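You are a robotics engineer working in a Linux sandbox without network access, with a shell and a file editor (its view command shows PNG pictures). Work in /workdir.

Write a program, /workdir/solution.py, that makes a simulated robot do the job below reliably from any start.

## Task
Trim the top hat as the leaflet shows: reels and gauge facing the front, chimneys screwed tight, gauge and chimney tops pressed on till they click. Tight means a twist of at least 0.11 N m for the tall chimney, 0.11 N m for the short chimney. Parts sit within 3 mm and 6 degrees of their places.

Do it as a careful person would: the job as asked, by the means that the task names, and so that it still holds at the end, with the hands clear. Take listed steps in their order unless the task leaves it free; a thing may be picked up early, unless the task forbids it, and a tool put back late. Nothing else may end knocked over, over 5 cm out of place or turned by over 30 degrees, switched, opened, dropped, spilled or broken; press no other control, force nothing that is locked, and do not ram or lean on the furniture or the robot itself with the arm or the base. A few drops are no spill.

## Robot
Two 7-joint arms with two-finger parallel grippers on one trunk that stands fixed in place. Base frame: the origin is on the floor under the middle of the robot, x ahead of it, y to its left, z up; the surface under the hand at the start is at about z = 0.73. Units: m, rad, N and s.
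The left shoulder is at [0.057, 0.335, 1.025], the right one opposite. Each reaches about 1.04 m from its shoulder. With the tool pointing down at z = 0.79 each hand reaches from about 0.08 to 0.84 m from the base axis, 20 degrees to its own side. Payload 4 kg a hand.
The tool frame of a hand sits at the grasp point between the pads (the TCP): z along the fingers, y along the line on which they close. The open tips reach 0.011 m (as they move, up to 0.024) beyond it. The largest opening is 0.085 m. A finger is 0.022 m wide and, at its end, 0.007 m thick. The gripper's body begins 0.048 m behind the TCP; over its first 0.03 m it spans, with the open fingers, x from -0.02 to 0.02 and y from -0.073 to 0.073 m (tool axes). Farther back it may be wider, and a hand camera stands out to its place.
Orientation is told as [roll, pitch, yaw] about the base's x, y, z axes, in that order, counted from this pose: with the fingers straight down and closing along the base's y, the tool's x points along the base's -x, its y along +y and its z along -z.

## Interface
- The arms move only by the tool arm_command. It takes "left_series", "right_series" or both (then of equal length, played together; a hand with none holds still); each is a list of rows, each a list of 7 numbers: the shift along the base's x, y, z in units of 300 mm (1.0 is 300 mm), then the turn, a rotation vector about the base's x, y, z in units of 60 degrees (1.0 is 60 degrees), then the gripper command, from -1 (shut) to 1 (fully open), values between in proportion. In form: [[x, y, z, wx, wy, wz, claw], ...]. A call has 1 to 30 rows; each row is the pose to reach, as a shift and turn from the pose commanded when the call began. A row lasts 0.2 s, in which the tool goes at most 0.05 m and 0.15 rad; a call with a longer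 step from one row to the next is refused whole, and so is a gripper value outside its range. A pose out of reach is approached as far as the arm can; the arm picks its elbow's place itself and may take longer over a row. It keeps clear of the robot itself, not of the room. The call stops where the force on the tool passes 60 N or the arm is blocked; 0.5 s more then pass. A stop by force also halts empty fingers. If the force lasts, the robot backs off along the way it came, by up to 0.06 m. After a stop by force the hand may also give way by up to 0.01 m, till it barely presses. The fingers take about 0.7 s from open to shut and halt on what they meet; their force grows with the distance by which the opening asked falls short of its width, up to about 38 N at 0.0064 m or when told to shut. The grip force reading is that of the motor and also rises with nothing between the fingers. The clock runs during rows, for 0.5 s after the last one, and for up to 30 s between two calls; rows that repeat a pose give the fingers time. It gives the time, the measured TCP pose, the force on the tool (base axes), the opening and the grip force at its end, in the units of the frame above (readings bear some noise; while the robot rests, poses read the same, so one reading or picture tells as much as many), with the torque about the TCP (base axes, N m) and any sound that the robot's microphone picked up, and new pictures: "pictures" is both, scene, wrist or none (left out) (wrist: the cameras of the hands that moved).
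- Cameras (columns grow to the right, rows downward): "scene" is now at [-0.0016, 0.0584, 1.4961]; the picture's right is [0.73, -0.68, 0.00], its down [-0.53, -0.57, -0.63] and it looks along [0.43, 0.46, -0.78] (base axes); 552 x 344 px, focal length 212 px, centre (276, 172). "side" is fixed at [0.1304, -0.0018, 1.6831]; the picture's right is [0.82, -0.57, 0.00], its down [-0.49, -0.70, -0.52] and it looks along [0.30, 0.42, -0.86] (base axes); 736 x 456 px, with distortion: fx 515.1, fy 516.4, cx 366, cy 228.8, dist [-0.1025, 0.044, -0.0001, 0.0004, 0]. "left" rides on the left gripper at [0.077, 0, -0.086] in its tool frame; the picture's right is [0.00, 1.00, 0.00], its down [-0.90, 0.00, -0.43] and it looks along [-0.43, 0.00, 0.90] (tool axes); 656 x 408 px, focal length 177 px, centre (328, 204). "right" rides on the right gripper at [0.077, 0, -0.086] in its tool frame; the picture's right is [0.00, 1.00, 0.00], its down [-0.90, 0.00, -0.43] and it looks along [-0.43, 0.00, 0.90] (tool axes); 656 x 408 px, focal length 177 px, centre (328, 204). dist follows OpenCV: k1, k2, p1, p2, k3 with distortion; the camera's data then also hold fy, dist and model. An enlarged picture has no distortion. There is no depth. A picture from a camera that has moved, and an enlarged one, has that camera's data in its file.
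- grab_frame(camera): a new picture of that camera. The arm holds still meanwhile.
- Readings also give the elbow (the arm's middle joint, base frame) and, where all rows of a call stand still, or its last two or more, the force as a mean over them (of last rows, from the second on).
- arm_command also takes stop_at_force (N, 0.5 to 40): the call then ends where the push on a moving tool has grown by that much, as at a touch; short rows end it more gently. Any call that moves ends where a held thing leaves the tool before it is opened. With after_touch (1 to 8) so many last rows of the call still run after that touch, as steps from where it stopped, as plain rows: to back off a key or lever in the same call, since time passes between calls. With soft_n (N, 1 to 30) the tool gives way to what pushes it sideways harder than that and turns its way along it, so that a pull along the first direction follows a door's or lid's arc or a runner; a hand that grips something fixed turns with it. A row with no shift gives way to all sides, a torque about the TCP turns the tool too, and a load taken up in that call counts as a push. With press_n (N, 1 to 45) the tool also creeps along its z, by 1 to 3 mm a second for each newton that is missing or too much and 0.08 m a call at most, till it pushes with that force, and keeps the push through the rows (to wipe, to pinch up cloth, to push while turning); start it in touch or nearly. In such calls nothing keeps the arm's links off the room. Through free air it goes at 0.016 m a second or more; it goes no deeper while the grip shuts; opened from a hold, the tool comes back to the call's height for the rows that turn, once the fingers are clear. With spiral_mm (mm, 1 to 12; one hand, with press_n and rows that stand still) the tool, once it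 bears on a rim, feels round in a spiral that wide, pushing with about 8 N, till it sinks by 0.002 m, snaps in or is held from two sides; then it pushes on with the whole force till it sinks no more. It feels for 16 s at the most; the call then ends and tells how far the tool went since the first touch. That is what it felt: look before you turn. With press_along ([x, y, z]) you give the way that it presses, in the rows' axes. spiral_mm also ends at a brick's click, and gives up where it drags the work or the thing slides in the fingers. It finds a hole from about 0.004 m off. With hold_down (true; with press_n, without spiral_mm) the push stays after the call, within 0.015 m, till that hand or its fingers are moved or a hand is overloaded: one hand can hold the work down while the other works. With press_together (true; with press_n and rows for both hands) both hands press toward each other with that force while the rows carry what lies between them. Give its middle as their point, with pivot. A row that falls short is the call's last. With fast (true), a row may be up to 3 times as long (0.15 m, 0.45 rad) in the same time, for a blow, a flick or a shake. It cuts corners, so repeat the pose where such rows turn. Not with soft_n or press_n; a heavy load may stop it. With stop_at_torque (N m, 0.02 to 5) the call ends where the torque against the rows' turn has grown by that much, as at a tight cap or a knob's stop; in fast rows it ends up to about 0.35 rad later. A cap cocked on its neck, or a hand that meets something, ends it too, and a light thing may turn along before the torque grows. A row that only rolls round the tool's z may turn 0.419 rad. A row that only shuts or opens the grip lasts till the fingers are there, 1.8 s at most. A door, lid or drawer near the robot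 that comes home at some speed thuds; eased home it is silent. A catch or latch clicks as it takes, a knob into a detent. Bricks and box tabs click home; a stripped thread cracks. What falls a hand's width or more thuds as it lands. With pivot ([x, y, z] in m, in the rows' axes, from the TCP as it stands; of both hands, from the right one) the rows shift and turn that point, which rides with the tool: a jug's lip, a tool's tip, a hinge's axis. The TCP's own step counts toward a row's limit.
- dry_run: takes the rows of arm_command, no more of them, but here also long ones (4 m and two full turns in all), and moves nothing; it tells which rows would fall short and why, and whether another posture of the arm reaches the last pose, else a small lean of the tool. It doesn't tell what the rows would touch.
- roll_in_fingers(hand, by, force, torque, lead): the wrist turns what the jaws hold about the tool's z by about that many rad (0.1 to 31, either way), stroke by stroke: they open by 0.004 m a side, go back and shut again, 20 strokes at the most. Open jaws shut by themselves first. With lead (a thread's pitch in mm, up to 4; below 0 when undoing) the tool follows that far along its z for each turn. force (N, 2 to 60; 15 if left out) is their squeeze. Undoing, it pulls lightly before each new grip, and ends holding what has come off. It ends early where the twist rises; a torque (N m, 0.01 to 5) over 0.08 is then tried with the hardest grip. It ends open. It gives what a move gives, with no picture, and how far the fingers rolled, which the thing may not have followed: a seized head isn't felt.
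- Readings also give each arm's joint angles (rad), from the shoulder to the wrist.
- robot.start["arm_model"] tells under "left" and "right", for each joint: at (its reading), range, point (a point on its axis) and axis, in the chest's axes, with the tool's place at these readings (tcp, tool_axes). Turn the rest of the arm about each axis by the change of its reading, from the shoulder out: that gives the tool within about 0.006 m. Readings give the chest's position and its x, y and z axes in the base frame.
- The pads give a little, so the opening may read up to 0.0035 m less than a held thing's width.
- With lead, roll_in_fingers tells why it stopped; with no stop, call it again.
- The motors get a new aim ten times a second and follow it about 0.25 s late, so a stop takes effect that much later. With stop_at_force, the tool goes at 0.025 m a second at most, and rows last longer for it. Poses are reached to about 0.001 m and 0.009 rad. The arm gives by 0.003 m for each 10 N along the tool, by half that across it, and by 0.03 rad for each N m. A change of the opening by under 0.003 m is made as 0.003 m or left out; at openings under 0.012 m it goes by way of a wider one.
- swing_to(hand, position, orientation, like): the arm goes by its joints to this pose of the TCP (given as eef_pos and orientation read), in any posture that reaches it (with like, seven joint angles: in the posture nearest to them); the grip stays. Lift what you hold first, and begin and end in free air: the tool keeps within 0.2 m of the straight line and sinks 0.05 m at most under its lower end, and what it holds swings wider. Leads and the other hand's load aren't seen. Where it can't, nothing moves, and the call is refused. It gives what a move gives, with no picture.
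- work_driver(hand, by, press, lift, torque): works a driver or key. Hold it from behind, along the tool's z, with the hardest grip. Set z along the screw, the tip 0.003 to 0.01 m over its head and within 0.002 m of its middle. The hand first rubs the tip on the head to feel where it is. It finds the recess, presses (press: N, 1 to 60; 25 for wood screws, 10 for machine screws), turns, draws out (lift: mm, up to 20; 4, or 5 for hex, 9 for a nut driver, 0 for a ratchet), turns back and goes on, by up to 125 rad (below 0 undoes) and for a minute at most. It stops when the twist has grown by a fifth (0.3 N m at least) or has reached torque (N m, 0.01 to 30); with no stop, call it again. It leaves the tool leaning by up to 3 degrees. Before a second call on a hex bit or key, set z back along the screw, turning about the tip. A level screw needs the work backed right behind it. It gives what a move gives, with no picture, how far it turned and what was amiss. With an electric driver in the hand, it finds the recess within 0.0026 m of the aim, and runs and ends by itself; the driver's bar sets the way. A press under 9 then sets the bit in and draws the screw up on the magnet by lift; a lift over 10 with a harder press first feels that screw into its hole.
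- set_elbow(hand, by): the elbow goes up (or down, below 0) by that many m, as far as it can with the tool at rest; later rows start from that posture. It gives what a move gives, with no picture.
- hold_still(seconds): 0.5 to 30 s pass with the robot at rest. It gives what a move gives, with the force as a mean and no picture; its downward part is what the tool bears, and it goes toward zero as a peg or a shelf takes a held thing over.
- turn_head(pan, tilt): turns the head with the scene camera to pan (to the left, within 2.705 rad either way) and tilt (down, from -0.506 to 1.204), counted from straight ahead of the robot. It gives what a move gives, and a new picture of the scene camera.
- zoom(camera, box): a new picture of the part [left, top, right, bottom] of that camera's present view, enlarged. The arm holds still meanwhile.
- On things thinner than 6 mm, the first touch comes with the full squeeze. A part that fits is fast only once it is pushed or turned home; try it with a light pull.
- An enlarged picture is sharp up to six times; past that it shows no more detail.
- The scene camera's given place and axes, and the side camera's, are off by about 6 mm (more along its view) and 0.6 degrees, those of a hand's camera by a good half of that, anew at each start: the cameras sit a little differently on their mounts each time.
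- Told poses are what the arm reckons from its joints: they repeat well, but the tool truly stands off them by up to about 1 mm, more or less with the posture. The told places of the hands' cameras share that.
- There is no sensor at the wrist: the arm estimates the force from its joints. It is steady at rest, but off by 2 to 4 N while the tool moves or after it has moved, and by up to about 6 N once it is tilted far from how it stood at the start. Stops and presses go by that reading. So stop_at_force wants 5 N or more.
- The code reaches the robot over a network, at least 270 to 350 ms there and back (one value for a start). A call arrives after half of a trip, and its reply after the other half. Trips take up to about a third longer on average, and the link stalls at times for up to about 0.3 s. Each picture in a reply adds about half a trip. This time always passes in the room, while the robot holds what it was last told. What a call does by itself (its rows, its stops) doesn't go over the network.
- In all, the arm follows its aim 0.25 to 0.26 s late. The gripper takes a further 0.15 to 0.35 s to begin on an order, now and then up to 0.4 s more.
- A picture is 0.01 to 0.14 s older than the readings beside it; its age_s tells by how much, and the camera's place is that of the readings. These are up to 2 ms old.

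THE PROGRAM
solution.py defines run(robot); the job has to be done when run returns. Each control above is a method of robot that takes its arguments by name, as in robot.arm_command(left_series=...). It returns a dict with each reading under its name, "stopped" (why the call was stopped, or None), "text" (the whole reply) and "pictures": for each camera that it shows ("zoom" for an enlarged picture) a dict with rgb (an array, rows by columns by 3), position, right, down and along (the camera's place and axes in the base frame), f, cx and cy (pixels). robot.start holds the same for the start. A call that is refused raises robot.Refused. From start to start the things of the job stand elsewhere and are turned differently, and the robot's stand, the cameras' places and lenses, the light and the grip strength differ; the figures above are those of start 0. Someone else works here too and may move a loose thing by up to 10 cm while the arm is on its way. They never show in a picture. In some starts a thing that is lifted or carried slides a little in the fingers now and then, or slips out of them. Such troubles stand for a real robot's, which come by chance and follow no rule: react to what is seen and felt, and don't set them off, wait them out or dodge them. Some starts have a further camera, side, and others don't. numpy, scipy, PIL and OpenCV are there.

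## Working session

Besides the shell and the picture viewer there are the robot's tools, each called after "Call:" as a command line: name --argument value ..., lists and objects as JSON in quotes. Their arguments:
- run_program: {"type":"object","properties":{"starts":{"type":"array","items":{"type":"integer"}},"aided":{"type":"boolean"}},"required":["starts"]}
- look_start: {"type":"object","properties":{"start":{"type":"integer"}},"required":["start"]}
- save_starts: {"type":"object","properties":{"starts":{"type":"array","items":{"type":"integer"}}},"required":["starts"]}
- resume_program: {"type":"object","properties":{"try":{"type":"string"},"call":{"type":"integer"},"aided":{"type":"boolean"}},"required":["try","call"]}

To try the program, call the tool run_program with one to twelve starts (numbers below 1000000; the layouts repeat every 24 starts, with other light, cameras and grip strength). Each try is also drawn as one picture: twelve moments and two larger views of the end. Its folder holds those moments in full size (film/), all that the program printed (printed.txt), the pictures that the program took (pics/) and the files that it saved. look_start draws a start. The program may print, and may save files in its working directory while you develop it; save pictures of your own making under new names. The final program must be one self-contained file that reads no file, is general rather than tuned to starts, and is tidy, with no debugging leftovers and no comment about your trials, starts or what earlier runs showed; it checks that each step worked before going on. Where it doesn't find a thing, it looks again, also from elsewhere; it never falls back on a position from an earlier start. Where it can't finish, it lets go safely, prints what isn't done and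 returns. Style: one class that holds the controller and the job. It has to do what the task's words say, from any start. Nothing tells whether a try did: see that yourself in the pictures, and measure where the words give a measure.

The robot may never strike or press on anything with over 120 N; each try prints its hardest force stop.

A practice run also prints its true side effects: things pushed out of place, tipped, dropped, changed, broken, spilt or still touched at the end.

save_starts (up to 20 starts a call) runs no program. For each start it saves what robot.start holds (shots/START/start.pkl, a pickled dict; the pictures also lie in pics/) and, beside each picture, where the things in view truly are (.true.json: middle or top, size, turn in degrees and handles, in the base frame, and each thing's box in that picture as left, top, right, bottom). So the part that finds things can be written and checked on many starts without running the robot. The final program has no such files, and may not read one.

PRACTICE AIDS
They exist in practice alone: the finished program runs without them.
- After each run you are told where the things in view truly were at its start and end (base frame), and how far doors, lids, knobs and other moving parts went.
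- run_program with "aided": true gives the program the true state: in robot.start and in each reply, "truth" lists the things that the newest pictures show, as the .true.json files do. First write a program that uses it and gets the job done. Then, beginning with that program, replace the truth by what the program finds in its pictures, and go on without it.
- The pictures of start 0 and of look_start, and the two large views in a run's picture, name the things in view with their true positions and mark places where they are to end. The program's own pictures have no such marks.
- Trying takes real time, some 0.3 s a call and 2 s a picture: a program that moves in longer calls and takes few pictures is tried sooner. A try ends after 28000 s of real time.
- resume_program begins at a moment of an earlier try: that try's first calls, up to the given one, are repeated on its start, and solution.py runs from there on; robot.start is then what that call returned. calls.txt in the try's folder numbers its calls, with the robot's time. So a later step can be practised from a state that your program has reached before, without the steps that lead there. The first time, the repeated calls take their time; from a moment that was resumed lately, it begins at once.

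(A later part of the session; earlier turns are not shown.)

```bash
cd /workdir; sed -n 481,960p src/s7_job.py
```

```text
    def stops(self, name):
        """Places where a part may be put down to be taken anew."""
        thing, board = self.things[name], self.things["board"].pose
        kind, others = thing.shape, self.solids(name, "board")
        size = max(np.linalg.norm(apply(rest, kind.points)[:, :2], axis=1).max() for rest in kind.rests)
        spots = np.array([(x, y, 12) for x in range(-380, 381, 20) for y in range(-120, 121, 20)]) * MM
        spots = spots[np.all(abs(spots[:, :2]) < (0.43, 0.165) - 0.7 * size, 1)]
        room = np.min([distance(solid, apply(board, spots)) for solid in others], 0) - size
        chosen = set()
        for hand, wish in itertools.product(SHOULDERS, (0.0, 1.0)):
            away = abs(np.linalg.norm((apply(board, spots) - SHOULDERS[hand])[:, :2], axis=1) - 0.48)
            way = np.linalg.norm(apply(board, spots) - thing.pose[:3, 3], axis=1)
            chosen.add(np.argmin(np.where(room > 0.01, away + wish * way - 3 * np.minimum(room, 0.05), np.inf)))
        places = [seat(kind, "board", shift(*spots[k, :2], 0) @ at(0, 0, 0, yaw) @ rest, 0)
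                  for k in chosen if room[k] > 0.01 for rest in kind.rests
                  for yaw in range(0, 1 if kind.fold > 2 and tilt(rest) < DEG else 360, 15 if kind.fold == 1 else 30)]
        for holder, stand in self.things.items():
            if stand.shape is kind.holder and clearance(apply(stand.pose, [0.03 * Z]), self.solids(name, holder)) > 5 * MM:
                places += [seat(kind, holder, at(0, 0, 0, yaw), stand.shape.solids[0].z[1] / MM)
                           for yaw in range(0, 360 // kind.fold, 15)]
        return places

    def route(self, name, places):
        """The first move of the cheapest way to bring a part to places[0], by way of the other places."""
        thing, hands, others = self.things[name], list(SHOULDERS), self.solids(name)
        kind = thing.shape
        nodes = [(thing.pose, thing.entry)] + [(self.where(place), place.entry) for place in places]
        cost = np.array([[self.ease(hand, kind, *node) for hand in hands] for node in nodes], np.float32)
        cost[1, [hand not in self.calibrated for hand in hands]] = cost[1, :, ~kind.lifts] = np.inf
        checked, best = np.zeros(cost.shape, bool), cost.min(-1)
        while chain := cheapest_chain(best.reshape(len(nodes), -1)):
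            grips = [(node, *np.unravel_index(hold, best.shape[1:])) for start, end, hold in chain for node in (start, end)]
            grips = [(*grip, cost[grip].argmin()) for grip in grips]
            unchecked = [grip for grip in grips if not checked[grip]]
            if not unchecked:
                (_, hand, k, twin), (end, _, _, end_twin) = grips[:2]
                return Record(hand=hands[hand], grasp=kind.grasps[k, twin], width=kind.widths[k], place=places[end - 1],
                              goal=nodes[end][0] @ kind.grasps[k, end_twin])
            for grip in unchecked:
                node, _, k, twin = grip
                extra = self.crowding(kind, *nodes[node], nodes[node][0] @ kind.grasps[k, twin], kind.widths[k], others)
                cost[node, :, k, twin] += extra
                checked[node, :, k, twin] = True
                best[node, :, k] = cost[node, :, k].min(-1)
                if extra > 0:
                    break
        return None

    def plan(self, name):
        move = self.route(name, [LEAFLET[name]]) or self.route(name, [LEAFLET[name], *self.stops(name)])
        if not move:
            self.forget(name, apply(self.things[name].pose, self.things[name].shape.mark))
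            raise Trouble(f"no way to bring the {name} to its place")
        return move

    # ------------------------------------------------------------ handling

    def standoff(self, kind, grasp):
        """How far back along the fingers the hand is clear of a part."""
        q = apply(inverse(grasp), kind.points)
        return np.clip(0.04 - q[np.hypot(q[:, 0], q[:, 1]) < 0.03, 2].min(), 0.035, 0.09)

    def take_hold(self, name, hand, grasp, width):
        """Looks at a part from close by and shuts the fingers on it; False if it has been moved."""
        thing = self.things[name]
        self.use(hand)
        self.opening[hand] = width + 2 * GAP
        planned, standoff = thing.pose @ grasp, self.standoff(thing.shape, grasp)
        self.travel(within_reach(hand, backed(planned, standoff)))
        seen = self.locate(name, self.look_at(name, 0.03), 0.025, 15 * DEG) or name in self.on_hat
        middle = apply(thing.pose, thing.shape.mark)
        found_twice = np.linalg.norm(middle - self.last_seen.get(name, np.inf)) < 8 * MM
        if not seen and not found_twice:
            self.forget(name, middle)
            raise Trouble(f"the {name} isn't where it was")
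        tool = thing.pose @ grasp
        move, spin = difference(planned, tool)
        if np.linalg.norm(move) > 6 * MM or np.linalg.norm(spin) > 6 * DEG:
            return False
        self.move(within_reach(hand, backed(tool, standoff - 0.008)))
        self.move(tool, 0.05, stop_at_force=12)
        if self.near(tool, 2.5 * MM, 0.05):
            felt = self.grip(0)
            if max(width - 4 * MM, 0.3 * width) < felt < width + 2.5 * MM:
                return True
            if name not in self.on_hat:
                self.mistakes += [(thing.shape, middle)] * bool(found_twice)
                self.forget(name, middle)
        self.balked.append(tool)
        self.let_go(width, standoff)
        raise Trouble(f"the fingers didn't get hold of the {name}")

    def let_go(self, width, standoff):
        self.held = None
        self.grip(width + 2 * GAP)
        self.move(within_reach(self.hand, backed(self.tool(), standoff)), 0.1)

    def pick(self, name, move):
        if not self.take_hold(name, move.hand, move.grasp, move.width):
            return False
        thing = self.things[name]
        pose = inverse(self.tool()) @ thing.pose
        pose[1, 3] = inverse(move.grasp)[1, 3]
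        self.held = Record(name=name, pose=pose, width=move.width, imprint=None)
        self.snapped = False
        self.look_in_hand()
        self.move(raised(self.tool(), thing.entry + 0.012), 0.06)
        return True

    def drag(self, name, move, pose, landmark):
        """Slides a thing over the board to a pose, and looks at the landmark to see where it has got to."""
        if not self.take_hold(name, move.hand, move.grasp, move.width):
            return
        thing, others = self.things[name], self.solids(name, "board", *self.on_hat * (name in self.on_hat))
        grasp, rim = inverse(thing.pose) @ self.tool(), thing.shape.points
        corner = shift((pose - thing.pose)[:3, 3]) @ thing.pose
        ways = [line(thing.pose, pose), line(thing.pose, corner)[:-1] + line(corner, pose)]
        way = max(ways, key=lambda way: min(self.slack(way, rim, others), 0))
        if self.slack(way, rim, others) > -8 * MM:
            lifted = [raised(step @ grasp, (5 if name in self.on_hat else 2) * MM) for step in way]
            self.play(paced([self.tool(), *lifted, way[-1] @ grasp], 0.05, 0.3), stop_at_force=15)
            reached = self.tool() @ inverse(grasp)
            self.update(name, levelled(reached, pose[2, 3]))
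        self.let_go(move.width, self.standoff(thing.shape, grasp))
        self.locate(landmark, self.look_at(landmark, 0.03), 0.015, 15 * DEG)

    def goal(self, place, like):
        """The tool's pose that puts the held part at its place, turned much like the one given."""
        held, pose, others = self.held, self.where(place), self.solids(self.held.name)
        tools = pose @ place.shape.twins @ inverse(held.pose)
        cost = strain(self.hand, tools, leeway=1) + [8 * np.linalg.norm(difference(like, tool)[1]) for tool in tools]
        points = hand_points(round(held.width / MM) + 4, 4 * MM)
        for k in np.argsort(cost):
            if np.isfinite(cost[k]) and clearance(apply(tools[k], points), others) > 0:
                return tools[k]
        raise Trouble(f"the {held.name} sits badly in the fingers")

    def take_aim(self, place, goal):
        """Hovers where the camera sees the place past the held part, and measures both."""
        carrier, points, others = self.things[place.carrier], self.body(), self.solids(self.held.name)
        target = self.where(place)
        reach = np.hypot(*place.shape.points[:, :2].T).max() + 0.012
        marks = skin([solid for solid in placed(carrier.shape.solids, carrier.pose) if solid.stuff], 4 * MM)
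        marks = marks[(np.hypot(*(marks - target[:3, 3])[:, :2].T) < reach) & (marks[:, 2] > target[2, 3])]
        load = hand_solids(round(self.held.width / MM)) + placed(place.shape.solids, self.held.pose)
        screens = self.solids(self.held.name, place.carrier)

        def merit(pose):
            free = np.isfinite(strain(self.hand, pose)) and clearance(apply(pose, points), others) > 0.008
            covered = hidden(placed(load, pose) + screens, marks, (pose @ CAMERA)[:3, 3]).mean() if len(marks) else 0
            return 5 * free - covered - 3 * np.linalg.norm(pose[:3, 3] - goal[:3, 3])

        self.travel(max((within_reach(self.hand, shift(way + (place.entry + height) * Z) @ goal)
                         for way in ASIDE for height in (0.02, 0.04)), key=merit))
        self.look_in_hand()
        if place.carrier != "board" and not self.locate(place.carrier, self.picture(marks, 0.05)):
            self.locate("hat", self.look_at("plate" if "plate" in self.on_hat else "hat", 0.25), 0.11, 20 * DEG)

    def put(self, place, goal):
        """Slides the held part onto its place, feeling round if it lands beside it."""
        rest = THREAD * (place.joint == "screw")
        for attempt, offset in enumerate(FEELING):
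            if attempt in (0, 1, 5):
                self.take_aim(place, self.goal(place, goal))
            else:
                self.look_in_hand()
            goal = shift(offset) @ self.goal(place, goal)
            above = raised(goal, place.entry + 6 * MM)
            self.travel(above)
            for _ in range(3):
                self.move(raised(goal, rest - 1.5 * MM), 0.02, stop_at_force=7)
                left = self.tool()[2, 3] - goal[2, 3] - rest
                if not 2 * MM < left < place.entry - rest - 3 * MM:
                    break
            if not place.entry or left < (0.3 * place.entry if place.entry > 0.02 else 2.8 * MM):
                return
            self.move(raised(above, 4 * MM), 0.06)
        raise Trouble(f"the {self.held.name} won't go onto its place")

    def press(self, name):
        """Pushes a part straight down with the shut fingertips till it is heard to snap in."""
        thing, others = self.things[name], self.solids(name)
        top = thing.shape.points[:, 2].max() * Z
        fingertip, points = ATTITUDES @ at(0, 3, -24), hand_points(0, 4 * MM)
        tools = shift(apply(thing.pose, top)) @ fingertip
        cost = np.array([strain(hand, tools) + strain(hand, raised(tools, 0.03)) + 30 * (1 + tools[:, 2, 2])
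                         + 30 * tools[:, 2, 1] ** 2 + 0.5 * (hand != self.hand) for hand in self.calibrated])
        for hand, k in zip(*np.unravel_index(np.argsort(cost, None), cost.shape)):
            if np.isinf(cost[hand, k]):
                raise Trouble(f"no room to press the {name}")
            if clearance(apply(tools[k], points), others) > 6 * MM:
                break
        self.use(self.calibrated[hand])
        self.opening[self.hand] = 0.0
        self.travel(raised(tools[k], 0.03))
        self.locate(name, self.look_at(name, 0.05), 0.006, 3 * DEG)
        tool = shift(apply(thing.pose, top)) @ fingertip[k]
        self.move(raised(tool, 6 * MM))
        for step in [7 * MM] + [3 * MM] * 18:
            self.move(raised(self.tool(), -step), 0.015)
            if self.snapped or self.reply[self.hand + "_wrist_force"][2] > 36:
                break
        self.move(raised(tool, 0.035), 0.05)
        if not self.snapped:
            raise Trouble(f"the {name} doesn't click")

    def seating(self, name):
        """Looks at a part's place: how the part lies there (None if it isn't to be seen), and whether that is right."""
        place = LEAFLET[name]
        view, kind, screens = self.look_at(name, 0.04), place.shape, self.screens(name)
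        self.locate(place.carrier, view, 0.006, 3 * DEG)
        target = raised(self.where(place), THREAD * (place.joint == "screw"))
        seats = turned(target, target[:3, 3], 12 * DEG * (kind.fold <= 2), kind.solids, 1.5 * MM)
        perches = [raised(target, height) for height in np.arange(place.entry, 8 * MM, -4 * MM)]
        fits = [fit_pose([view], kind.solids, target, SEATED, screens),
                track([view], kind.solids, seats, 3 * MM, 1.5 * MM, SEATED, screens),
                track([view], kind.solids, perches, 6 * MM, 1.5 * MM, LYING_ANYHOW, screens)]
        shares = [max(share, evidence([view], kind, pose, share, screens)) for pose, share in fits]
        if max(shares) < SEEN:
            return None, False
        best = np.argmax(np.subtract(shares, (0, 0.05, 0.2)))
        pose = fits[best][0]
        if best == 2 or abs(difference(target, pose)[1][2]) * (kind.fold <= 2) > 4 * DEG:
            return pose, False
        return levelled(pose, target[2, 3]) if kind is BAND or kind is PLATE else target, True

    def check(self, name):
        """Makes sure that a part that was let go sits at its place; if so it now belongs to the hat."""
        thing = self.things[name]
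        pose, right = self.seating(name)
        if not right:
            spot = apply(thing.pose, thing.shape.mark)
            self.view_from(spot + 0.13 * toward_arm(self.hand, spot, 0.7) + 0.17 * Z, spot)
            again, right = self.seating(name)
            pose = pose if again is None else again
        if pose is None:
            self.forget(name, thing.pose[:3, 3])
            raise Trouble(f"the {name} isn't on the hat")
        thing.pose = pose
        if not right:
            raise Trouble(f"the {name} doesn't sit right")
        self.on_hat.append(name)

    def strokes(self, name):
        """The hand, first grasp, width and sweep of the best clockwise strokes round a chimney."""
        kind, pose, others = self.things[name].shape, self.where(LEAFLET[name]), self.solids(name)
        cost = np.array([self.ease(hand, kind, pose, 0.0) for hand in self.calibrated])
        checked = np.zeros(cost.shape[1:], bool)
        while True:
            sums = np.cumsum([np.roll(cost, k, -1) for k in range(15)], 0)
            merit = np.array([sums[count] / (count + 1) + 12 / count for count in range(3, 15)])
            if np.isinf(merit.min()):
                raise Trouble(f"no room to turn the {name}")
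            count, hand, k, first = np.unravel_index(merit.argmin(), merit.shape)
            twins = (first - np.arange(count + 4)) % kind.fold
            if checked[k, twins].all():
                return self.calibrated[hand], kind.grasps[k, first], kind.widths[k], (count + 3) * 2 * np.pi / kind.fold
            for twin in twins[~checked[k, twins]]:
                cost[:, k, twin] += self.crowding(kind, pose, 0.0, pose @ kind.grasps[k, twin], kind.widths[k], others)
                checked[k, twin] = True

    def wind(self, name, grasp, first, last, sink=0.0):
        """Swings the tool clockwise round a chimney from one angle to another, while the chimney sinks."""
        thing = self.things[name]
        path = [raised(thing.pose, -sink * share) @ turn(-Z * (first + (last - first) * share)) @ grasp
                for share in np.linspace(0, 1, int(abs(last - first) / 0.1) + 2)]
        self.play(paced(path, 0.2, 0.66))
        thing.pose = raised(thing.pose, -sink)

    def roll_tight(self, tool, sweep):
        """Rolls a chimney on till the wrist meets the twist; the more the tool leans, the shorter the rolls."""
        roll = min(0.08 / max(np.hypot(*tool[:2, 2]), 0.13), sweep)
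        for _ in range(int(8 / roll)):
            self.move(tool @ turn(-Z * roll / 2))
            reply = self.call("roll_in_fingers", hand=self.hand, by=float(roll), force=20, torque=TWIST, lead=PITCH / MM)
            if "twist" in str(reply["stopped"]):
                return True
        return False

    def screw(self, name):
        """Runs a chimney nearly down in long strokes, rolls it tight and gives it a last nip."""
        thing, lead = self.things[name], PITCH / (2 * np.pi)
        hand, grasp, width, sweep = self.strokes(name)
        if not self.take_hold(name, hand, grasp, width):
            return
        while True:
            left = (thing.pose - self.where(LEAFLET[name]))[2, 3] / lead - np.pi / 2
            angle = np.clip(left, 0, sweep)
            self.wind(name, grasp, 0, angle, lead * angle)
            self.grip(width + 2 * GAP)
            if left < sweep + 0.1:
                break
            self.wind(name, grasp, angle, 0)
            self.mind_elbow(angle / 2)
            self.grip(0)
        self.wind(name, grasp, angle, sweep / 2, lead * np.pi / 2 * (left > 0))
        if self.roll_tight(self.tool(), sweep):
            self.tight.append(name)
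            self.move(thing.pose @ turn(-Z * (sweep - NIP) / 2) @ grasp)
            self.grip(0)
            self.wind(name, grasp, (sweep - NIP) / 2, (sweep + NIP) / 2, MM)
        self.let_go(width, self.standoff(thing.shape, grasp))
        thing.pose = self.where(LEAFLET[name])
        self.locate("plate", self.look_at("plate", 0.05), 0.008, 20 * DEG, thing.pose[:3, 3])
        if name not in self.tight:
            raise Trouble(f"the {name} doesn't get tight")

    def working_pose(self):
        """The hat's pose nearest to its home at which the places that are still empty are in reach."""
        hat, loose = self.things["hat"].pose, self.solids("board", *self.on_hat)
        places = [place for name, place in LEAFLET.items() if name not in self.on_hat]
        way = unit((SHOULDERS[self.nearest_hand(hat[:3, 3])] - hat[:3, 3]) * (1, 1, 0))
        brim = skin(HAT.solids[:1], 0.01)

        def burden(length, yaw):
            pose = shift(way * length) @ self.home @ at(0, 0, 0, yaw)
            step, others = pose @ inverse(hat), self.solids(*self.on_hat)
            others += placed([solid for name in self.on_hat for solid in
                              placed(self.things[name].shape.solids, self.things[name].pose)], step)
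            if length and clearance(apply(pose, brim), loose) < 5 * MM:
                return np.inf, pose
            worst = max(self.easiest(place.shape, step @ self.where(place), place.entry, others) for place in places)
            return worst + 40 * length + yaw / 12, pose

        return min(itertools.starmap(burden, itertools.product((0, 0.02, 0.04), (0, 12, 24))), key=lambda pair: pair[0])[1]

    def easiest(self, kind, pose, entry, others):
        """The least that it costs to hold a part at a pose."""
        cost = np.min([self.ease(hand, kind, pose, entry) for hand in self.calibrated], 0)
        least = np.inf
        for k, twin in zip(*np.unravel_index(np.argsort(cost, None), cost.shape)):
            if cost[k, twin] >= least:
                break
            tool = pose @ kind.grasps[k, twin]
            least = min(least, cost[k, twin] + self.crowding(kind, pose, entry, tool, kind.widths[k], others))
        return least

    def hat_is_at(self, pose):
        move, spin = difference(self.things["hat"].pose, pose)
        return np.linalg.norm(move) < 0.012 and np.linalg.norm(spin) < 6 * DEG

    def slide_hat(self, pose, name):
        """Slides the hat to a pose by one of the parts that are fast on it."""
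        if self.hat_is_at(pose):
            return
        thing, others = self.things[name], self.solids(name)
        kind, step = thing.shape, pose @ inverse(self.things["hat"].pose)
        cost = np.array([self.ease(hand, kind, thing.pose, 0) + self.ease(hand, kind, step @ thing.pose, 0)
                         for hand in self.calibrated])
        for hand, k, twin in zip(*np.unravel_index(np.argsort(cost, None), cost.shape)):
            grasp, width = kind.grasps[k, twin], kind.widths[k]
            if np.isinf(cost[hand, k, twin]):
                raise Trouble("no way to slide the hat")
            if self.crowding(kind, thing.pose, 0, thing.pose @ grasp, width, others) < 0.5:
                break
        self.drag(name, Record(hand=self.calibrated[hand], grasp=grasp, width=width), step @ thing.pose, "plate")

    # ------------------------------------------------------------ the job

    def put_away(self):
        """Sets down whatever is still held, where there is room."""
        held = self.held
        thing = self.things[held.name]
        for place in sorted(self.stops(held.name), key=lambda place: tilt(place.pose)):
            try:
                goal = self.goal(place, self.tool())
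            except Trouble:
                continue
            self.put(place, goal)
            thing.pose, thing.entry = self.where(place), place.entry
            break
        self.let_go(held.width, self.standoff(thing.shape, inverse(held.pose)))

    def seek(self, name):
        """Looks for a lost part; if it was last seen over its place, it may have dropped onto that."""
        place = LEAFLET[name]
        if name in self.last_seen and np.linalg.norm(self.last_seen[name][:2] - self.where(place)[:2, 3]) < 0.04:
            self.note(name, place.shape, self.where(place), place.entry)
            with contextlib.suppress(Trouble):
                self.check(name)
        if name not in self.things:
            self.survey([name])
        if name not in self.things:
            raise Impasse(f"the {name} is nowhere to be seen")

    def bring(self, name):
        """Makes one move with a part: to its place, or to a stop on the way there."""
        if name not in self.things:
            return self.seek(name)
        move = self.plan(name)
        if move.place.carrier == "board" and not self.things[name].shape.lifts.all():
            return self.drag(name, move, self.where(move.place), name)
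        if not self.pick(name, move):
            return
        self.put(move.place, move.goal)
        thing, grasp = self.things[name], inverse(self.held.pose)
        thing.pose, thing.entry = self.where(move.place), move.place.entry
        self.let_go(move.width, self.standoff(thing.shape, grasp))
        if move.place is LEAFLET[name]:
            self.check(name)

    def persist(self, step, done, tries):
        """Repeats a step till it is done, recovering from what goes wrong unless that keeps coming back."""
        troubles = []
        for _ in range(tries):
            if done():
                return
            try:
                if self.held:
                    self.put_away()
                step()
            except Trouble as trouble:
                troubles.append(str(trouble))
                if isinstance(trouble, Impasse) or troubles.count(str(trouble)) > 3:
                    raise
        if not done():
            raise Trouble(troubles[-1] if troubles else "a step took too many tries")

    def get_ready(self):
        self.find_hat()
        for hand in sorted(SHOULDERS, key=lambda hand: hand != self.hand):
            if hand == self.hand or np.linalg.norm(self.things["hat"].pose[:2, 3] - SHOULDERS[hand][:2]) < 0.87:
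                self.use(hand)
                self.calibrate()
            if "leaflet" not in self.things:
                self.find_card()
        self.things["board"].pose = self.things["hat"].pose
        self.survey(list(LEAFLET))

    def fit(self, name):
        """Brings a part to its place and makes it fast."""
        joint = LEAFLET[name].joint
        self.persist(lambda: self.bring(name), lambda: name in self.on_hat, 20)
        if joint == "screw":
            self.persist(lambda: self.screw(name), lambda: name in self.tight, 3)
        if joint == "click":
            self.persist(lambda: self.press(name), lambda: self.snapped, 3)
        self.done.append(name)

    def shift_hat(self, pose, handle):
        self.persist(lambda: self.slide_hat(pose, handle), lambda: self.hat_is_at(pose), 3)

    def trim(self):
        self.get_ready()
        for name in LEAFLET:
            self.fit(name)
            if name == "plate":
                self.home = self.things["hat"].pose
            if name == "tall chimney":
                self.shift_hat(self.working_pose(), "plate")
        self.shift_hat(self.home, "short chimney")

    def withdraw(self):
        """Sets down what is held and takes the hand clear of the hat."""
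        with contextlib.suppress(Trouble):
            if self.held:
                self.put_away()
        with contextlib.suppress(Trouble):
            if self.hand:
                self.park()

    def run(self):
        try:
            self.trim()
        except Trouble as trouble:
            print(f"Stopped: {trouble}.")
        self.withdraw()
        undone = [name for name in LEAFLET if name not in self.done]
        print("Not done: " + ", ".join(undone) + "." if undone else "The hat is trimmed.")


def run(robot):
    HatTrimmer(robot).run()
```

```bash
cd /workdir; cat dev/build.sh; cat dev/lib.py; cat dev/c43.py; cat dev/c44.py; cat dev/c47.py; ls dev; grep -n "def imprint" -A22 src_bak39/s5_see.py
```

```text
#!/bin/sh
cd /workdir; cat src/s*.py > solution.py
if [ $# -gt 0 ]; then cat dev/truth.py dev/log.py >> solution.py; for f in "$@"; do [ "$f" = log ] || cat dev/$f.py >> solution.py; done; fi
python3 -c "compile(open('solution.py').read(),'s','exec')"
import sys,glob,pickle,time,json
sys.path.insert(0,'/workdir/dev')
for _f in sorted(glob.glob('/workdir/src/s*.py')): exec(compile(open(_f).read(),_f,'exec'))
from sheet import sheet
from util import load
np.set_printoptions(suppress=True,precision=4,linewidth=160)
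def draw(view, items, scale=1, gamma=0.8):
    im=(255*(np.clip(view.rgb,0,255)/255)**gamma).astype(np.uint8)
    im=cv2.resize(im,None,fx=scale,fy=scale,interpolation=cv2.INTER_CUBIC)
    for solids,pose in items:
        P,px,n=seen_edges(view,solids,pose,4)
        for q in px[inside(view,px,0)]:
            x,y=((q+0.5)*scale).astype(int); im[y:y+max(1,scale//2+1),x:x+max(1,scale//2+1)]=(0,255,0)
    return im
def loadv(run,k):
    d=pickle.load(open(f'/workdir/runs/{run}/v{k:03d}.pkl','rb')); v=d['view']
    rgb=cv2.imdecode(v['png'],1); cx,cy=v['centre']+0.5
    d['v']=make_view(dict(rgb=rgb,f=v['f'],cx=cx,cy=cy),v['camera'],v['screens']); return d
def rounds(run):
    import re
    return [(int(a),int(b),h) for a,b,h in re.findall(r'round (\d+) (\d+) (\w+)',logof(run))]

import os
def logof(run):
    f=f'/workdir/runs/{run}/log.txt'; return open(f if os.path.exists(f) else f'/workdir/runs/{run}/printed.txt').read()
def crop(v,pt,half,items,size=200):
    c=project(v,pt); r=half*v.f/np.linalg.norm(pt-v.camera[:3,3])*1.15; k=size/2/r
    im=cv2.warpAffine(v.rgb,np.array([[k,0,size/2-k*c[0]],[0,k,size/2-k*c[1]]]),(size,size),flags=cv2.INTER_CUBIC)
    for solids,pose in items:
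        for q in seen_edges(v,solids,pose,5/k)[1]:
            x,y=((q-c)*k+size/2).round().astype(int)
            if 0<=x<size and 0<=y<size: im[y:y+1+size//300,x:x+1+size//300]=(0,255,255)
    return im
exec(open('/workdir/dev/lib.py').read()); exec(open('/workdir/dev/truth.py').read())
import re
src=open('src/s5_see.py').read(); a=src.index('def follow'); 
exec(src[a:].replace('def follow','def follow2').replace("    return pose if fits","    return pose,fits(pose,still)[0],fits(known,still)[0]\n    return pose if fits"))
for run in sorted(glob.glob('runs/'+sys.argv[1])):
    run=os.path.basename(run); ref=None
    for tag,k in re.findall(r'(ref|inhand) v(\d+)',logof(run)):
        d=loadv(run,int(k)); v=d['v']; h=d['held']; kind=KIT[h['name']]
        v.camera,v.screens=d['mount'],hand_solids(round(d['width']/MM))
        if tag=='ref': ref=imprint(v,kind,h['pose']); p0=h['pose']; continue
        if not ref: ref=imprint(v,kind,p0); print(k,'no ref'); continue
        pose,a,b=follow2(v,kind,ref,p0,12*MM*Z); m=shift(kind.mark)
        print(run[:3],run[9:],k,h['name'][:8].ljust(8),len(ref.points),'%.2f %.2f'%(b,a),np.round(np.r_[difference(p0@m,pose@m)][[0,2,4]]/(MM,MM,DEG),1))
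exec(open('/workdir/dev/lib.py').read()); exec(open('/workdir/dev/truth.py').read())
import re
from scipy.spatial import cKDTree
src=open('src/s5_see.py').read(); a=src.index('def follow'); 
exec(src[a:].replace('def follow','def follow2').replace("    return pose if fits","    return pose,fits(pose,still)[0],fits(known,still)[0]\n    return pose if fits"))
def imprint2(view, kind, pose):
    solids = placed(kind.solids, pose)
    view = reduced(view, apply(pose, kind.mark), 0.5 * MM)
    points, _, normals = seen_edges(view, kind.solids, pose, 1)
    keep = inside(view, project(view, points)) & ~hidden(view.screens, points, view.camera[:3, 3], -1.5 * MM)
    points, normals = points[keep], normals[keep]
    pixels = project(view, points)
    off, q = match_edges(view, pixels, normals, 2.5)
    depth = ((points - view.camera[:3,3]) @ view.camera[:3,2])[:,None]
    points = points + (off[:,None]*normals*depth/view.f) @ view.camera[:3,:2].T
    return Record(points=apply(inverse(pose), points), grain=doubled(normals)*q[:,None])
for run in sorted(glob.glob('runs/'+sys.argv[1])):
    run=os.path.basename(run); ref=None
    for tag,k in re.findall(r'(ref|inhand) v(\d+)',logof(run)):
        d=loadv(run,int(k)); v=d['v']; h=d['held']; kind=KIT[h['name']]
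        if kind is REEL and int(k)>45: continue
        v.camera,v.screens=d['mount'],hand_solids(round(d['width']/MM))
        if tag=='ref': ref=imprint(v,kind,h['pose']); ref2=imprint2(v,kind,h['pose']); p0=h['pose']; continue
        m=shift(kind.mark); out=''
        for r in (ref,ref2):
            pose,a,b=follow2(v,kind,r,p0,12*MM*Z); _,a2,b2=follow2(v,kind,r,shift(0,0,-0.003)@p0,12*MM*Z)
            out+='| %3d %.2f %.2f %-18s g3 %.2f '%(len(r.points),b,a,np.round(np.r_[difference(p0@m,pose@m)][[0,2,4]]/(MM,MM,DEG),1),a2-b2)
        print(run[:3],run[9:].ljust(2),k.ljust(3),h['name'][:6].ljust(6),out)
exec(open('/workdir/dev/c26.py').read().split("if __name__")[0])
E0=[];E1=[]
for run in sorted(glob.glob('runs/'+sys.argv[1])):
    run=os.path.basename(run)
    for k in re.findall(r'ref v(\d+)',logof(run)):
        d=loadv(run,int(k)); v=d['v']; h=d['held']; name=h['name']; kind=KIT[name]; T=d['tool']; P=T@h['pose']
        if 'on_hat' not in d: continue
        s=rebuild(d); 
        t=true_of(d['truth'],name,centre_of(name,kind,P))
        if not t: continue
        Q,sh=fit_pose([v],kind.solids,P,LYING_FLAT/3,s.solids('board',name),(4,2.5,1.5,1.5))
        e=[(t['centre']-centre_of(name,kind,p))@T[:3,:3]*1e3 for p in (P,Q)]; m=shift(kind.mark); dd,w=difference(P@m,Q@m)
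        E0.append(e[0]);E1.append(e[1])
        print(run[:3],run[9:].ljust(2),k.ljust(3),name[:6].ljust(6),'%.2f'%sh,'moved',np.round(dd@T[:3,:3]*1e3,1),'%.1f'%(w[2]/DEG),'err',np.round(e[0],1),np.round(e[1],1), '%.1f %.1f'%tuple(wrap((heading(p)-t['yaw']*DEG)*kind.fold)/kind.fold/DEG for p in (P,Q)) if kind.fold<3 else '')
print(np.sqrt(np.mean(np.square(E0),0)),np.sqrt(np.mean(np.square(E1),0)))
L.sh
a.png
b.png
build.sh
bundle.py
c1.py
c10.py
c11.py
c12.py
c13.py
c14.py
c2.py
c20.py
c21.py
c22.py
c23.py
c24.py
c25.py
c26.py
c3.py
c30.py
c31.py
c32.py
c33.py
c34.py
c35.py
c36.py
c37.py
c38.py
c4.py
c40.py
c41.py
c42.py
c43.py
c44.py
c45.py
c46.py
c47.py
c48.py
c49.py
c5.py
c50.py
c6.py
c7.py
c8.py
c9.py
devbase.py
e1.py
e2.py
e3.py
ed.py
h1.py
h2.py
h3.py
h3.sh
h4.py
h5.py
h6.py
h7.py
lib.py
lib0.py
log.py
m1.py
mkstate.py
mock.py
p1_geom.py
p2_solid.py
p3_motion.py
p4_see.py
p6.pkl
r1.py
r1.sh
sheet.py
t1.py
t2.py
t3.py
t4.py
t5.py
t6.py
t7.py
t8.py
t9.py
tcommon.py
truth.py
util.py
viz.py
x1.py
x2.py
x3.py
x4.py
x5.py
x6.py
x7.py
172:def imprint(view, kind, pose):
173-    """Points on a part at which a picture shows clear edges, and the grain at each."""
174-    solids = placed(kind.solids, pose)
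175-    view = reduced(view, apply(pose, kind.mark), 0.5 * MM)
176-    points = skin(solids, (1.2 if kind is BAND else 0.6) * MM)
177-    points = points[in_sight(view, points, solids) & ~hidden(view.screens, points, view.camera[:3, 3], -1.5 * MM)]
178-    pixels = project(view, points)
179-    _, once = np.unique(np.round(pixels), axis=0, return_index=True)
180-    grain = sample(view.grain, pixels[once, None])[:, 0]
181-    best = np.argsort(-np.linalg.norm(grain, axis=1))[:min(500, len(once) // 2)]
182-    return Record(points=apply(inverse(pose), points[once][best]), grain=grain[best])
183-
184-
185-def follow(view, kind, marks, known, pivot):
186-    """The pose to which a held part has slid or swivelled between the pads, by where its imprint fits."""
187-    view = reduced(view, apply(known, kind.mark), 0.5 * MM)
188-
189-    def fits(pose, offsets):
190-        pixels = project(view, apply(pose, marks.points) + offsets[:, None])
191-        return sample(view.grain, pixels).reshape(len(offsets), -1) @ marks.grain.ravel() / np.sum(marks.grain ** 2)
192-
193-    pose, still = known, np.zeros((1, 3))
194-    for radius, step, swing in ((14 * MM, 0.7 * MM, (6 if kind is BAND else 25) * DEG), (MM, 0.2 * MM, 1.5 * DEG)):
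```

```bash
cd /workdir; cat dev/truth.py dev/log.py; cat dev/c26.py | head -30; ls runs | tail -30; cat dev/ed.py
```

```text
NAMES={'hat':'felt top hat','band':'leather hatband','plate':'crown plate','cone':'cone cowl','ball':'ball whistle','gauge':'steam gauge','board':'grey project board'}
def true_of(T,name,near=None):
    key=NAMES.get(name, 'copper feather' if name.endswith(' feather') else name.replace(' reel',' thread reel'))
    c=[t for t in T if t['name']==key]
    if near is not None and c: return min(c,key=lambda t:np.linalg.norm(np.array(t['centre'])-near))
    return c[0] if c else None
def centre_of(name,kind,pose):
    if name=='hat': return apply(pose,(0,0,0.055))
    if name=='band': return apply(pose,(0,-0.0148,0.017))
    return apply(pose,(kind.points.min(0)+kind.points.max(0))/2*(0,0,1))
def versus(T,name,kind,pose):
    if name in('board','leaflet') or 'holder' in name: return ''
    c=centre_of(name,kind,pose); t=true_of(T,name,c)
    if t is None: return 'notruth'
    d=(c-t['centre'])*1e3
    s='d(%.1f %.1f %.1f)'%tuple(d)+' tilt %.0f/%d'%(tilt(pose)/DEG,t['tilt'])
    if kind.fold<=2: s+=' dyaw %.1f'%(wrap((heading(pose)-t['yaw']*DEG)*kind.fold)/kind.fold/DEG)
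    return s


# ================================================================ dev logging
import pickle, time, re
def pack(view):
    d={k:v for k,v in vars(view).items() if k in('camera','f','centre','screens')}
    d['png']=cv2.imencode('.png',view.rgb)[1]; return d
class Dev(HatTrimmer):
    def __init__(s,robot):
        super().__init__(robot); s.T=list(robot.start.get('truth') or []); s.n=0; s.ncall=0; s.fresh=[]; s.t0=time.time()
    def say(s,*a): print('[%d|%.0f]'%(s.ncall,s.reply['time']),*a,file=open('log.txt','a'))
    def call(s,name,**a):
        s.ncall+=1; r=super().call(name,**a)
        if r.get('truth') is not None and name in('zoom','grab_frame'):
            s.fresh=list(r['truth']); names={t['name'] for t in s.fresh}
            s.T=s.fresh+[t for t in s.T if t['name'] not in names or ('feather' in t['name'] and not any(np.linalg.norm(np.subtract(t['centre'],o['centre']))<.02 for o in s.fresh))]
        extra=[l for l in r['text'].split('\n') if re.search('heard|reach',l,re.I)]
        if name=='swing_to': s.say('swing',s.hand,np.round(r[s.hand+'_joint angles'],2),'psi %.0f'%(s.swivel()/DEG))
        if name=='roll_in_fingers': s.tw.append('%.2f%s'%(r.get('fingers rolled',9),'!' if r['stopped'] else ''))
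        elif r.get('stopped') or extra:
            s.say('   ',name,'stopped:',r.get('stopped'),'F',np.round(r.get(s.hand+'_wrist_force',0),1),extra or '')
        return r
    def picture(s,points,margin):
        v=super().picture(points,margin); s.n+=1
        pickle.dump(dict(view=pack(v),tool=s.tool(),hand=s.hand,width=s.width(),mount=s.mount[s.hand],truth=s.fresh,allT=s.T,call=s.ncall,
             by=[f.name for f in __import__('traceback').extract_stack()][::-1][1:6],on_hat=list(s.on_hat),
             things={k:(t.pose,t.entry) for k,t in s.things.items()},held=s.held and dict(vars(s.held))),open('v%03d.pkl'%s.n,'wb'))
        return v
    def vs(s,name):
        t=s.things.get(name); return versus(s.T,name,t.shape,t.pose) if t and s.T else ''
    def calibrate(s):
        m=s.mount[s.hand]; super().calibrate(); d,w=difference(m,s.mount[s.hand])
        s.say('calibrated',s.hand,s.calibrated,np.round(d*1e3,1),np.round(w/DEG,2),s.vs('hat'))
    def find_hat(s):
        super().find_hat(); s.say('hat',s.vs('hat'))
    def locate(s,name,view,*a,**k):
        n0=len(SHARES); before=s.things[name].pose; ok=super().locate(name,view,*a,**k); d,w=difference(before,s.things[name].pose)
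        s.say('  locate v%d'%s.n,name,ok,*['%.2f'%x for x in SHARES[n0:]],'moved',np.round(d*1e3,1),'%.1f'%(np.linalg.norm(w)/DEG),'err',s.vs(name)); return ok
    def look_in_hand(s):
        n0=s.n; h=s.held; before=h.pose; ref=not h.imprint; super().look_in_hand(); k=s.things[h.name].shape; m=shift(k.mark); P=s.tool()@h.pose
        c=centre_of(h.name,k,P); t=true_of(s.fresh,h.name,c)
        s.say('  %s v%d'%('BLIND' if n0==s.n else 'ref' if ref else 'inhand',s.n),'' if before is h.pose else 'SLID %s'%np.round(np.r_[difference(before@m,h.pose@m)][[0,2,4]]/(MM,MM,DEG),1),t and 'true-est tool %s tilt %d/%.0f'%(np.round((t['centre']-c)@s.tool()[:3,:3]*1e3,1),t['tilt'],tilt(P)/DEG))
    def plan(s,name):
        t0=time.time(); m=super().plan(name); lean=lambda T:np.arccos(min(1,-T[2,2]))/DEG; P=s.things[name].pose@m.grasp
        s.say('PLAN',name,m.hand,'lean %.0f/%.0f'%(lean(P),lean(m.goal)),'w %.1f'%(m.width*1e3),'' if m.place is LEAFLET[name] else '(stop)','%.1fs'%(time.time()-t0)); return m
    def grip(s,opening):
        w=super().grip(opening)
        if not opening and not getattr(s,'tw',0): s.say('  grip %.1f'%(w*1e3))
        return w
    def put(s,place,goal):
        super().put(place,goal); s.say('  put: above goal',np.round((s.tool()@s.held.pose-s.where(place))[:3,3]*1e3,1))
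    def seating(s,name):
        r=super().seating(name); s.say('  seating v%d'%s.n,name,r[1],*['%.2f'%x for x in SHARES[-3:]],s.seated(name)); return r
    def seated(s,name):
        h=true_of(s.T,'hat'); 
        if h is None or name not in s.things: return ''
        H=flat_pose(*h['centre'][:2],BOARD_TOP,h['yaw']*DEG); t=true_of(s.T,name,s.things[name].pose[:3,3])
        return t and 'TRUE in hat %s foot %.0f yaw %.0f tilt %d'%(np.round(apply(inverse(H),t['centre'])*1e3).astype(int),(t['foot_top_z'][0]-BOARD_TOP)*1e3,wrap((t['yaw']-h['yaw'])*DEG)/DEG,t['tilt'])
    def press(s,name):
        s.save(); s.say('PRESS',name)
        try: super().press(name)
        finally: s.say('  pressed lean %.0f'%(np.arccos(min(1,-s.tool()[2,2]))/DEG),s.snapped)
    def save(s):
        d={k:v for k,v in vars(s).items() if k not in('robot','reply','things','mistakes','t0','lens')}
        d['things']={k:(t.pose,t.entry) for k,t in s.things.items()}; d['lens']={h:{k:v for k,v in l.items() if k!='truth'} for h,l in s.lens.items()}
        d['where_']=list(s.reply['left_eef_pos'])+list(s.reply['right_eef_pos']); pickle.dump(d,open('state_%d_%d.pkl'%(s.ncall,s.reply['time']*10),'wb'))
    def bring(s,name): s.tw=[]; s.save(); s.say('BRING',name); super().bring(name)
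    def screw(s,name):
        s.save(); s.say('SCREW',name); s.tw=[0]
        try: super().screw(name)
        finally: s.say('  twists',*s.tw,'lean %.0f'%(np.arccos(min(1,-s.tool()[2,2]))/DEG),s.seated(name),'hat',true_of(s.T,'hat') and true_of(s.T,'hat')['yaw'])
    def drag(s,name,move,pose,mark): super().drag(name,move,pose,mark); s.say('  dragged',name,s.vs(name),'to goal',np.round(np.r_[difference(s.things[name].pose,pose)][[0,1,5]]/(MM,MM,DEG),1))
    def slide_hat(s,pose,name): s.save(); s.say('SLIDE',name); super().slide_hat(pose,name); s.say('  hat',s.vs('hat'))
    def fit(s,name):
        if name not in s.done: super().fit(name)
    def get_ready(s):
        if 'board' not in s.things: super().get_ready()
    def find_card(s):
        super().find_card(); r=inverse(s.things['hat'].pose)@s.things['leaflet'].pose; s.say('card v%d %.2f'%(s.n,LAST[0]),np.round(r[:2,3]*1e3),'%.1f'%(heading(r)/DEG))
    def look_over(s,spots,eyes,height,margin):
        n=s.n; r=super().look_over(spots,eyes,height,margin); s.say('round' if height>0.27 else 'close',n+1,s.n,s.hand,np.round(apply(inverse(s.things['board'].pose),spots[0])*1e3)[:2],s.missing()[:5]); return r
    def accept(s,views,sight,least):
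        old=set(s.things); super().accept(views,sight,least)
        for k in s.things:
            if k not in old: s.things[k].share=max(x[0] for x in sight if x[2] is s.things[k].pose)
    def survey(s,names):
        try: HatTrimmer.survey(s,names)
        finally:
            ok=[]
            for k,v in s.things.items():
                if k in names:
                    c=centre_of(k,v.shape,v.pose); t=true_of(s.T,k,c); sh=getattr(v,'share',0)
                    if t is None or np.linalg.norm(c-t['centre'])>0.003 or abs(tilt(v.pose)/DEG-t['tilt'])>4 or (v.shape.fold<=2 and abs(wrap((heading(v.pose)-t['yaw']*DEG)*v.shape.fold))>12*DEG): s.say('  found',k,s.vs(k),'%.2f'%sh)
                    else: ok.append('%s %.2f'%(k[:3]+k[-1],sh))
            s.say('  ok',*ok,'missing',s.missing())
_init=Trouble.__init__
def _loud(self,*a):
    _init(self,*a)
    if DEV and a[0]!='too many tries':
        DEV[0].say('TROUBLE',*a); COUNT[0]+=1
        if COUNT[0]>PATIENCE: raise Quit(a[0])
class Quit(Exception): pass
COUNT=[0]; PATIENCE=7; RESUME=None
def restored(robot,path,cls=None):
    s=object.__new__(cls or Dev); d=pickle.load(open(path,'rb')); kinds={**KIT,'hat':HAT,'board':BOARD,'leaflet':CARD}
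    d.setdefault('snapped',False); d.setdefault('done',[n for n in d['on_hat'][1:] if not LEAFLET[n].joint or n in d['tight']])
    vars(s).update(d); s.things={k:Record(shape=kinds[k],pose=p,entry=e) for k,(p,e) in d['things'].items()}
    s.robot,s.reply,s.mistakes,s.t0=robot,robot.start,[],time.time(); return s
Trouble.__init__=_loud; DEV=[]
LAST=[0]; SHARES=[]
_fit_edges=fit_edges
def fit_edges(*a,**k):
    r=_fit_edges(*a,**k); LAST[0]=r[1]; SHARES.append(r[1]); return r
def state_for(robot):
    import glob,os
    now=robot.start['time']; T=[t for t in robot.start.get('truth') or [] if t['name']=='felt top hat']
    F=[f for f in glob.glob('/workdir/runs/*/state_*_*.pkl') if abs(int(f[:-4].split('_')[-1])-now*10)<8]
    def score(f):
        d=pickle.load(open(f,'rb'))
        if 'where_' in d: return (np.linalg.norm(np.subtract(d['where_'],robot.start['left_eef_pos']+robot.start['right_eef_pos']))>0.002,-os.path.getmtime(f))
        return (0.5+(T and np.linalg.norm(d['things']['hat'][0][:2,3]-T[0]['centre'][:2])>0.01),-os.path.getmtime(f))
    f=min(F,key=score); print('resumed from',f,now); return restored(robot,f)
def run(robot):
    DEV.append(state_for(robot) if robot.start['time']>1 else Dev(robot))
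    try: DEV[0].run()
    except (Trouble,Quit) as e: print('FAILED',e)
    print('real %.0f s, sim %.0f s, pictures %d'%(time.time()-DEV[0].t0,DEV[0].reply['time'],DEV[0].n))
exec(open('/workdir/dev/lib.py').read()); exec(open('/workdir/dev/truth.py').read())
import re
KINDS={**KIT,'hat':HAT,'board':BOARD,'leaflet':CARD}
def rebuild(d):
    s=object.__new__(HatTrimmer); s.things={k:Record(shape=KINDS[k],pose=p,entry=e) for k,(p,e) in d['things'].items()}
    s.on_hat=list(d['on_hat']); s.held=d['held'] and Record(**d['held']); s.hand=d['hand']; s.tool=lambda hand=None:d['tool']; return s
if __name__=='__main__':
  for run in sorted(glob.glob('/workdir/runs/'+sys.argv[1])):
    run=os.path.basename(run)
    for k,name in re.findall(r'check v(\d+) ([a-z ]+) (?:True|False)',logof(run)):
        d=loadv(run,int(k)); v=d['v']
        if 'on_hat' not in d: continue
        s=rebuild(d); place=LEAFLET[name]; kind=place.shape
        s.locate(place.carrier,v,0.006,3*DEG); target=s.where(place); sc=s.screens(name)
        if place.joint=='screw': target=raised(target,THREAD)
        out=[]
        SP=np.array([1.5*MM,1.5*MM,0.5*MM,1.5*DEG,1.5*DEG,3*DEG])
        for h in (0,4,8,12):
            pose,share=track([v],kind.solids,[raised(target,h*MM)],0.004,1.5*MM,SP,sc)
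            out.append('%.2f (%.1f %.1f)'%(max(share,evidence([v],kind,pose,share,sc)),np.hypot(*(pose-target)[:2,3])*1e3,(pose-target)[2,3]*1e3))
        t=true_of(d['truth'],name,target[:3,3])
        print(run[:3],run[9:],k,name[:7].ljust(7),*out,t and np.round((t['centre']-centre_of(name,kind,target))*1e3,1))
026_start6
027_start0
027_start2
027_start6
027_start7
028_start7
029_start7
030_start7
031_start7
032_start0
032_start1
032_start2
032_start7
033_start0
034_start2
035_start2
036_start1
037_start2
038_start0
038_start11
038_start6
038_start9
039_start27
039_start30
039_start32
039_start35
040_start28
040_start29
040_start34
040_start35
import re
def sub(a,b,f='src/s7_job.py'):
    s=open(f).read(); assert s.count(a)==1,(s.count(a),a); open(f,'w').write(s.replace(a,b))
def method(name,new,f='src/s7_job.py'):
    s=open(f).read(); m=re.search(r'^    def %s\(.*?\n\n(?=    def |    # -----|\ndef )'%name,s,re.S|re.M); assert m,name
    open(f,'w').write(s[:m.start()]+(new.strip('\n')+'\n\n' if new else '')+s[m.end():])
def func(name,new,f):
    s=open(f).read()+'\0'; m=re.search(r'^def %s\(.*?(\n\n\n|\n*\0)'%name,s,re.S|re.M); assert m,name
    open(f,'w').write((s[:m.start()]+(new.strip('\n')+'\n\n\n' if new else '')+s[m.end():]).rstrip('\0'))
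```

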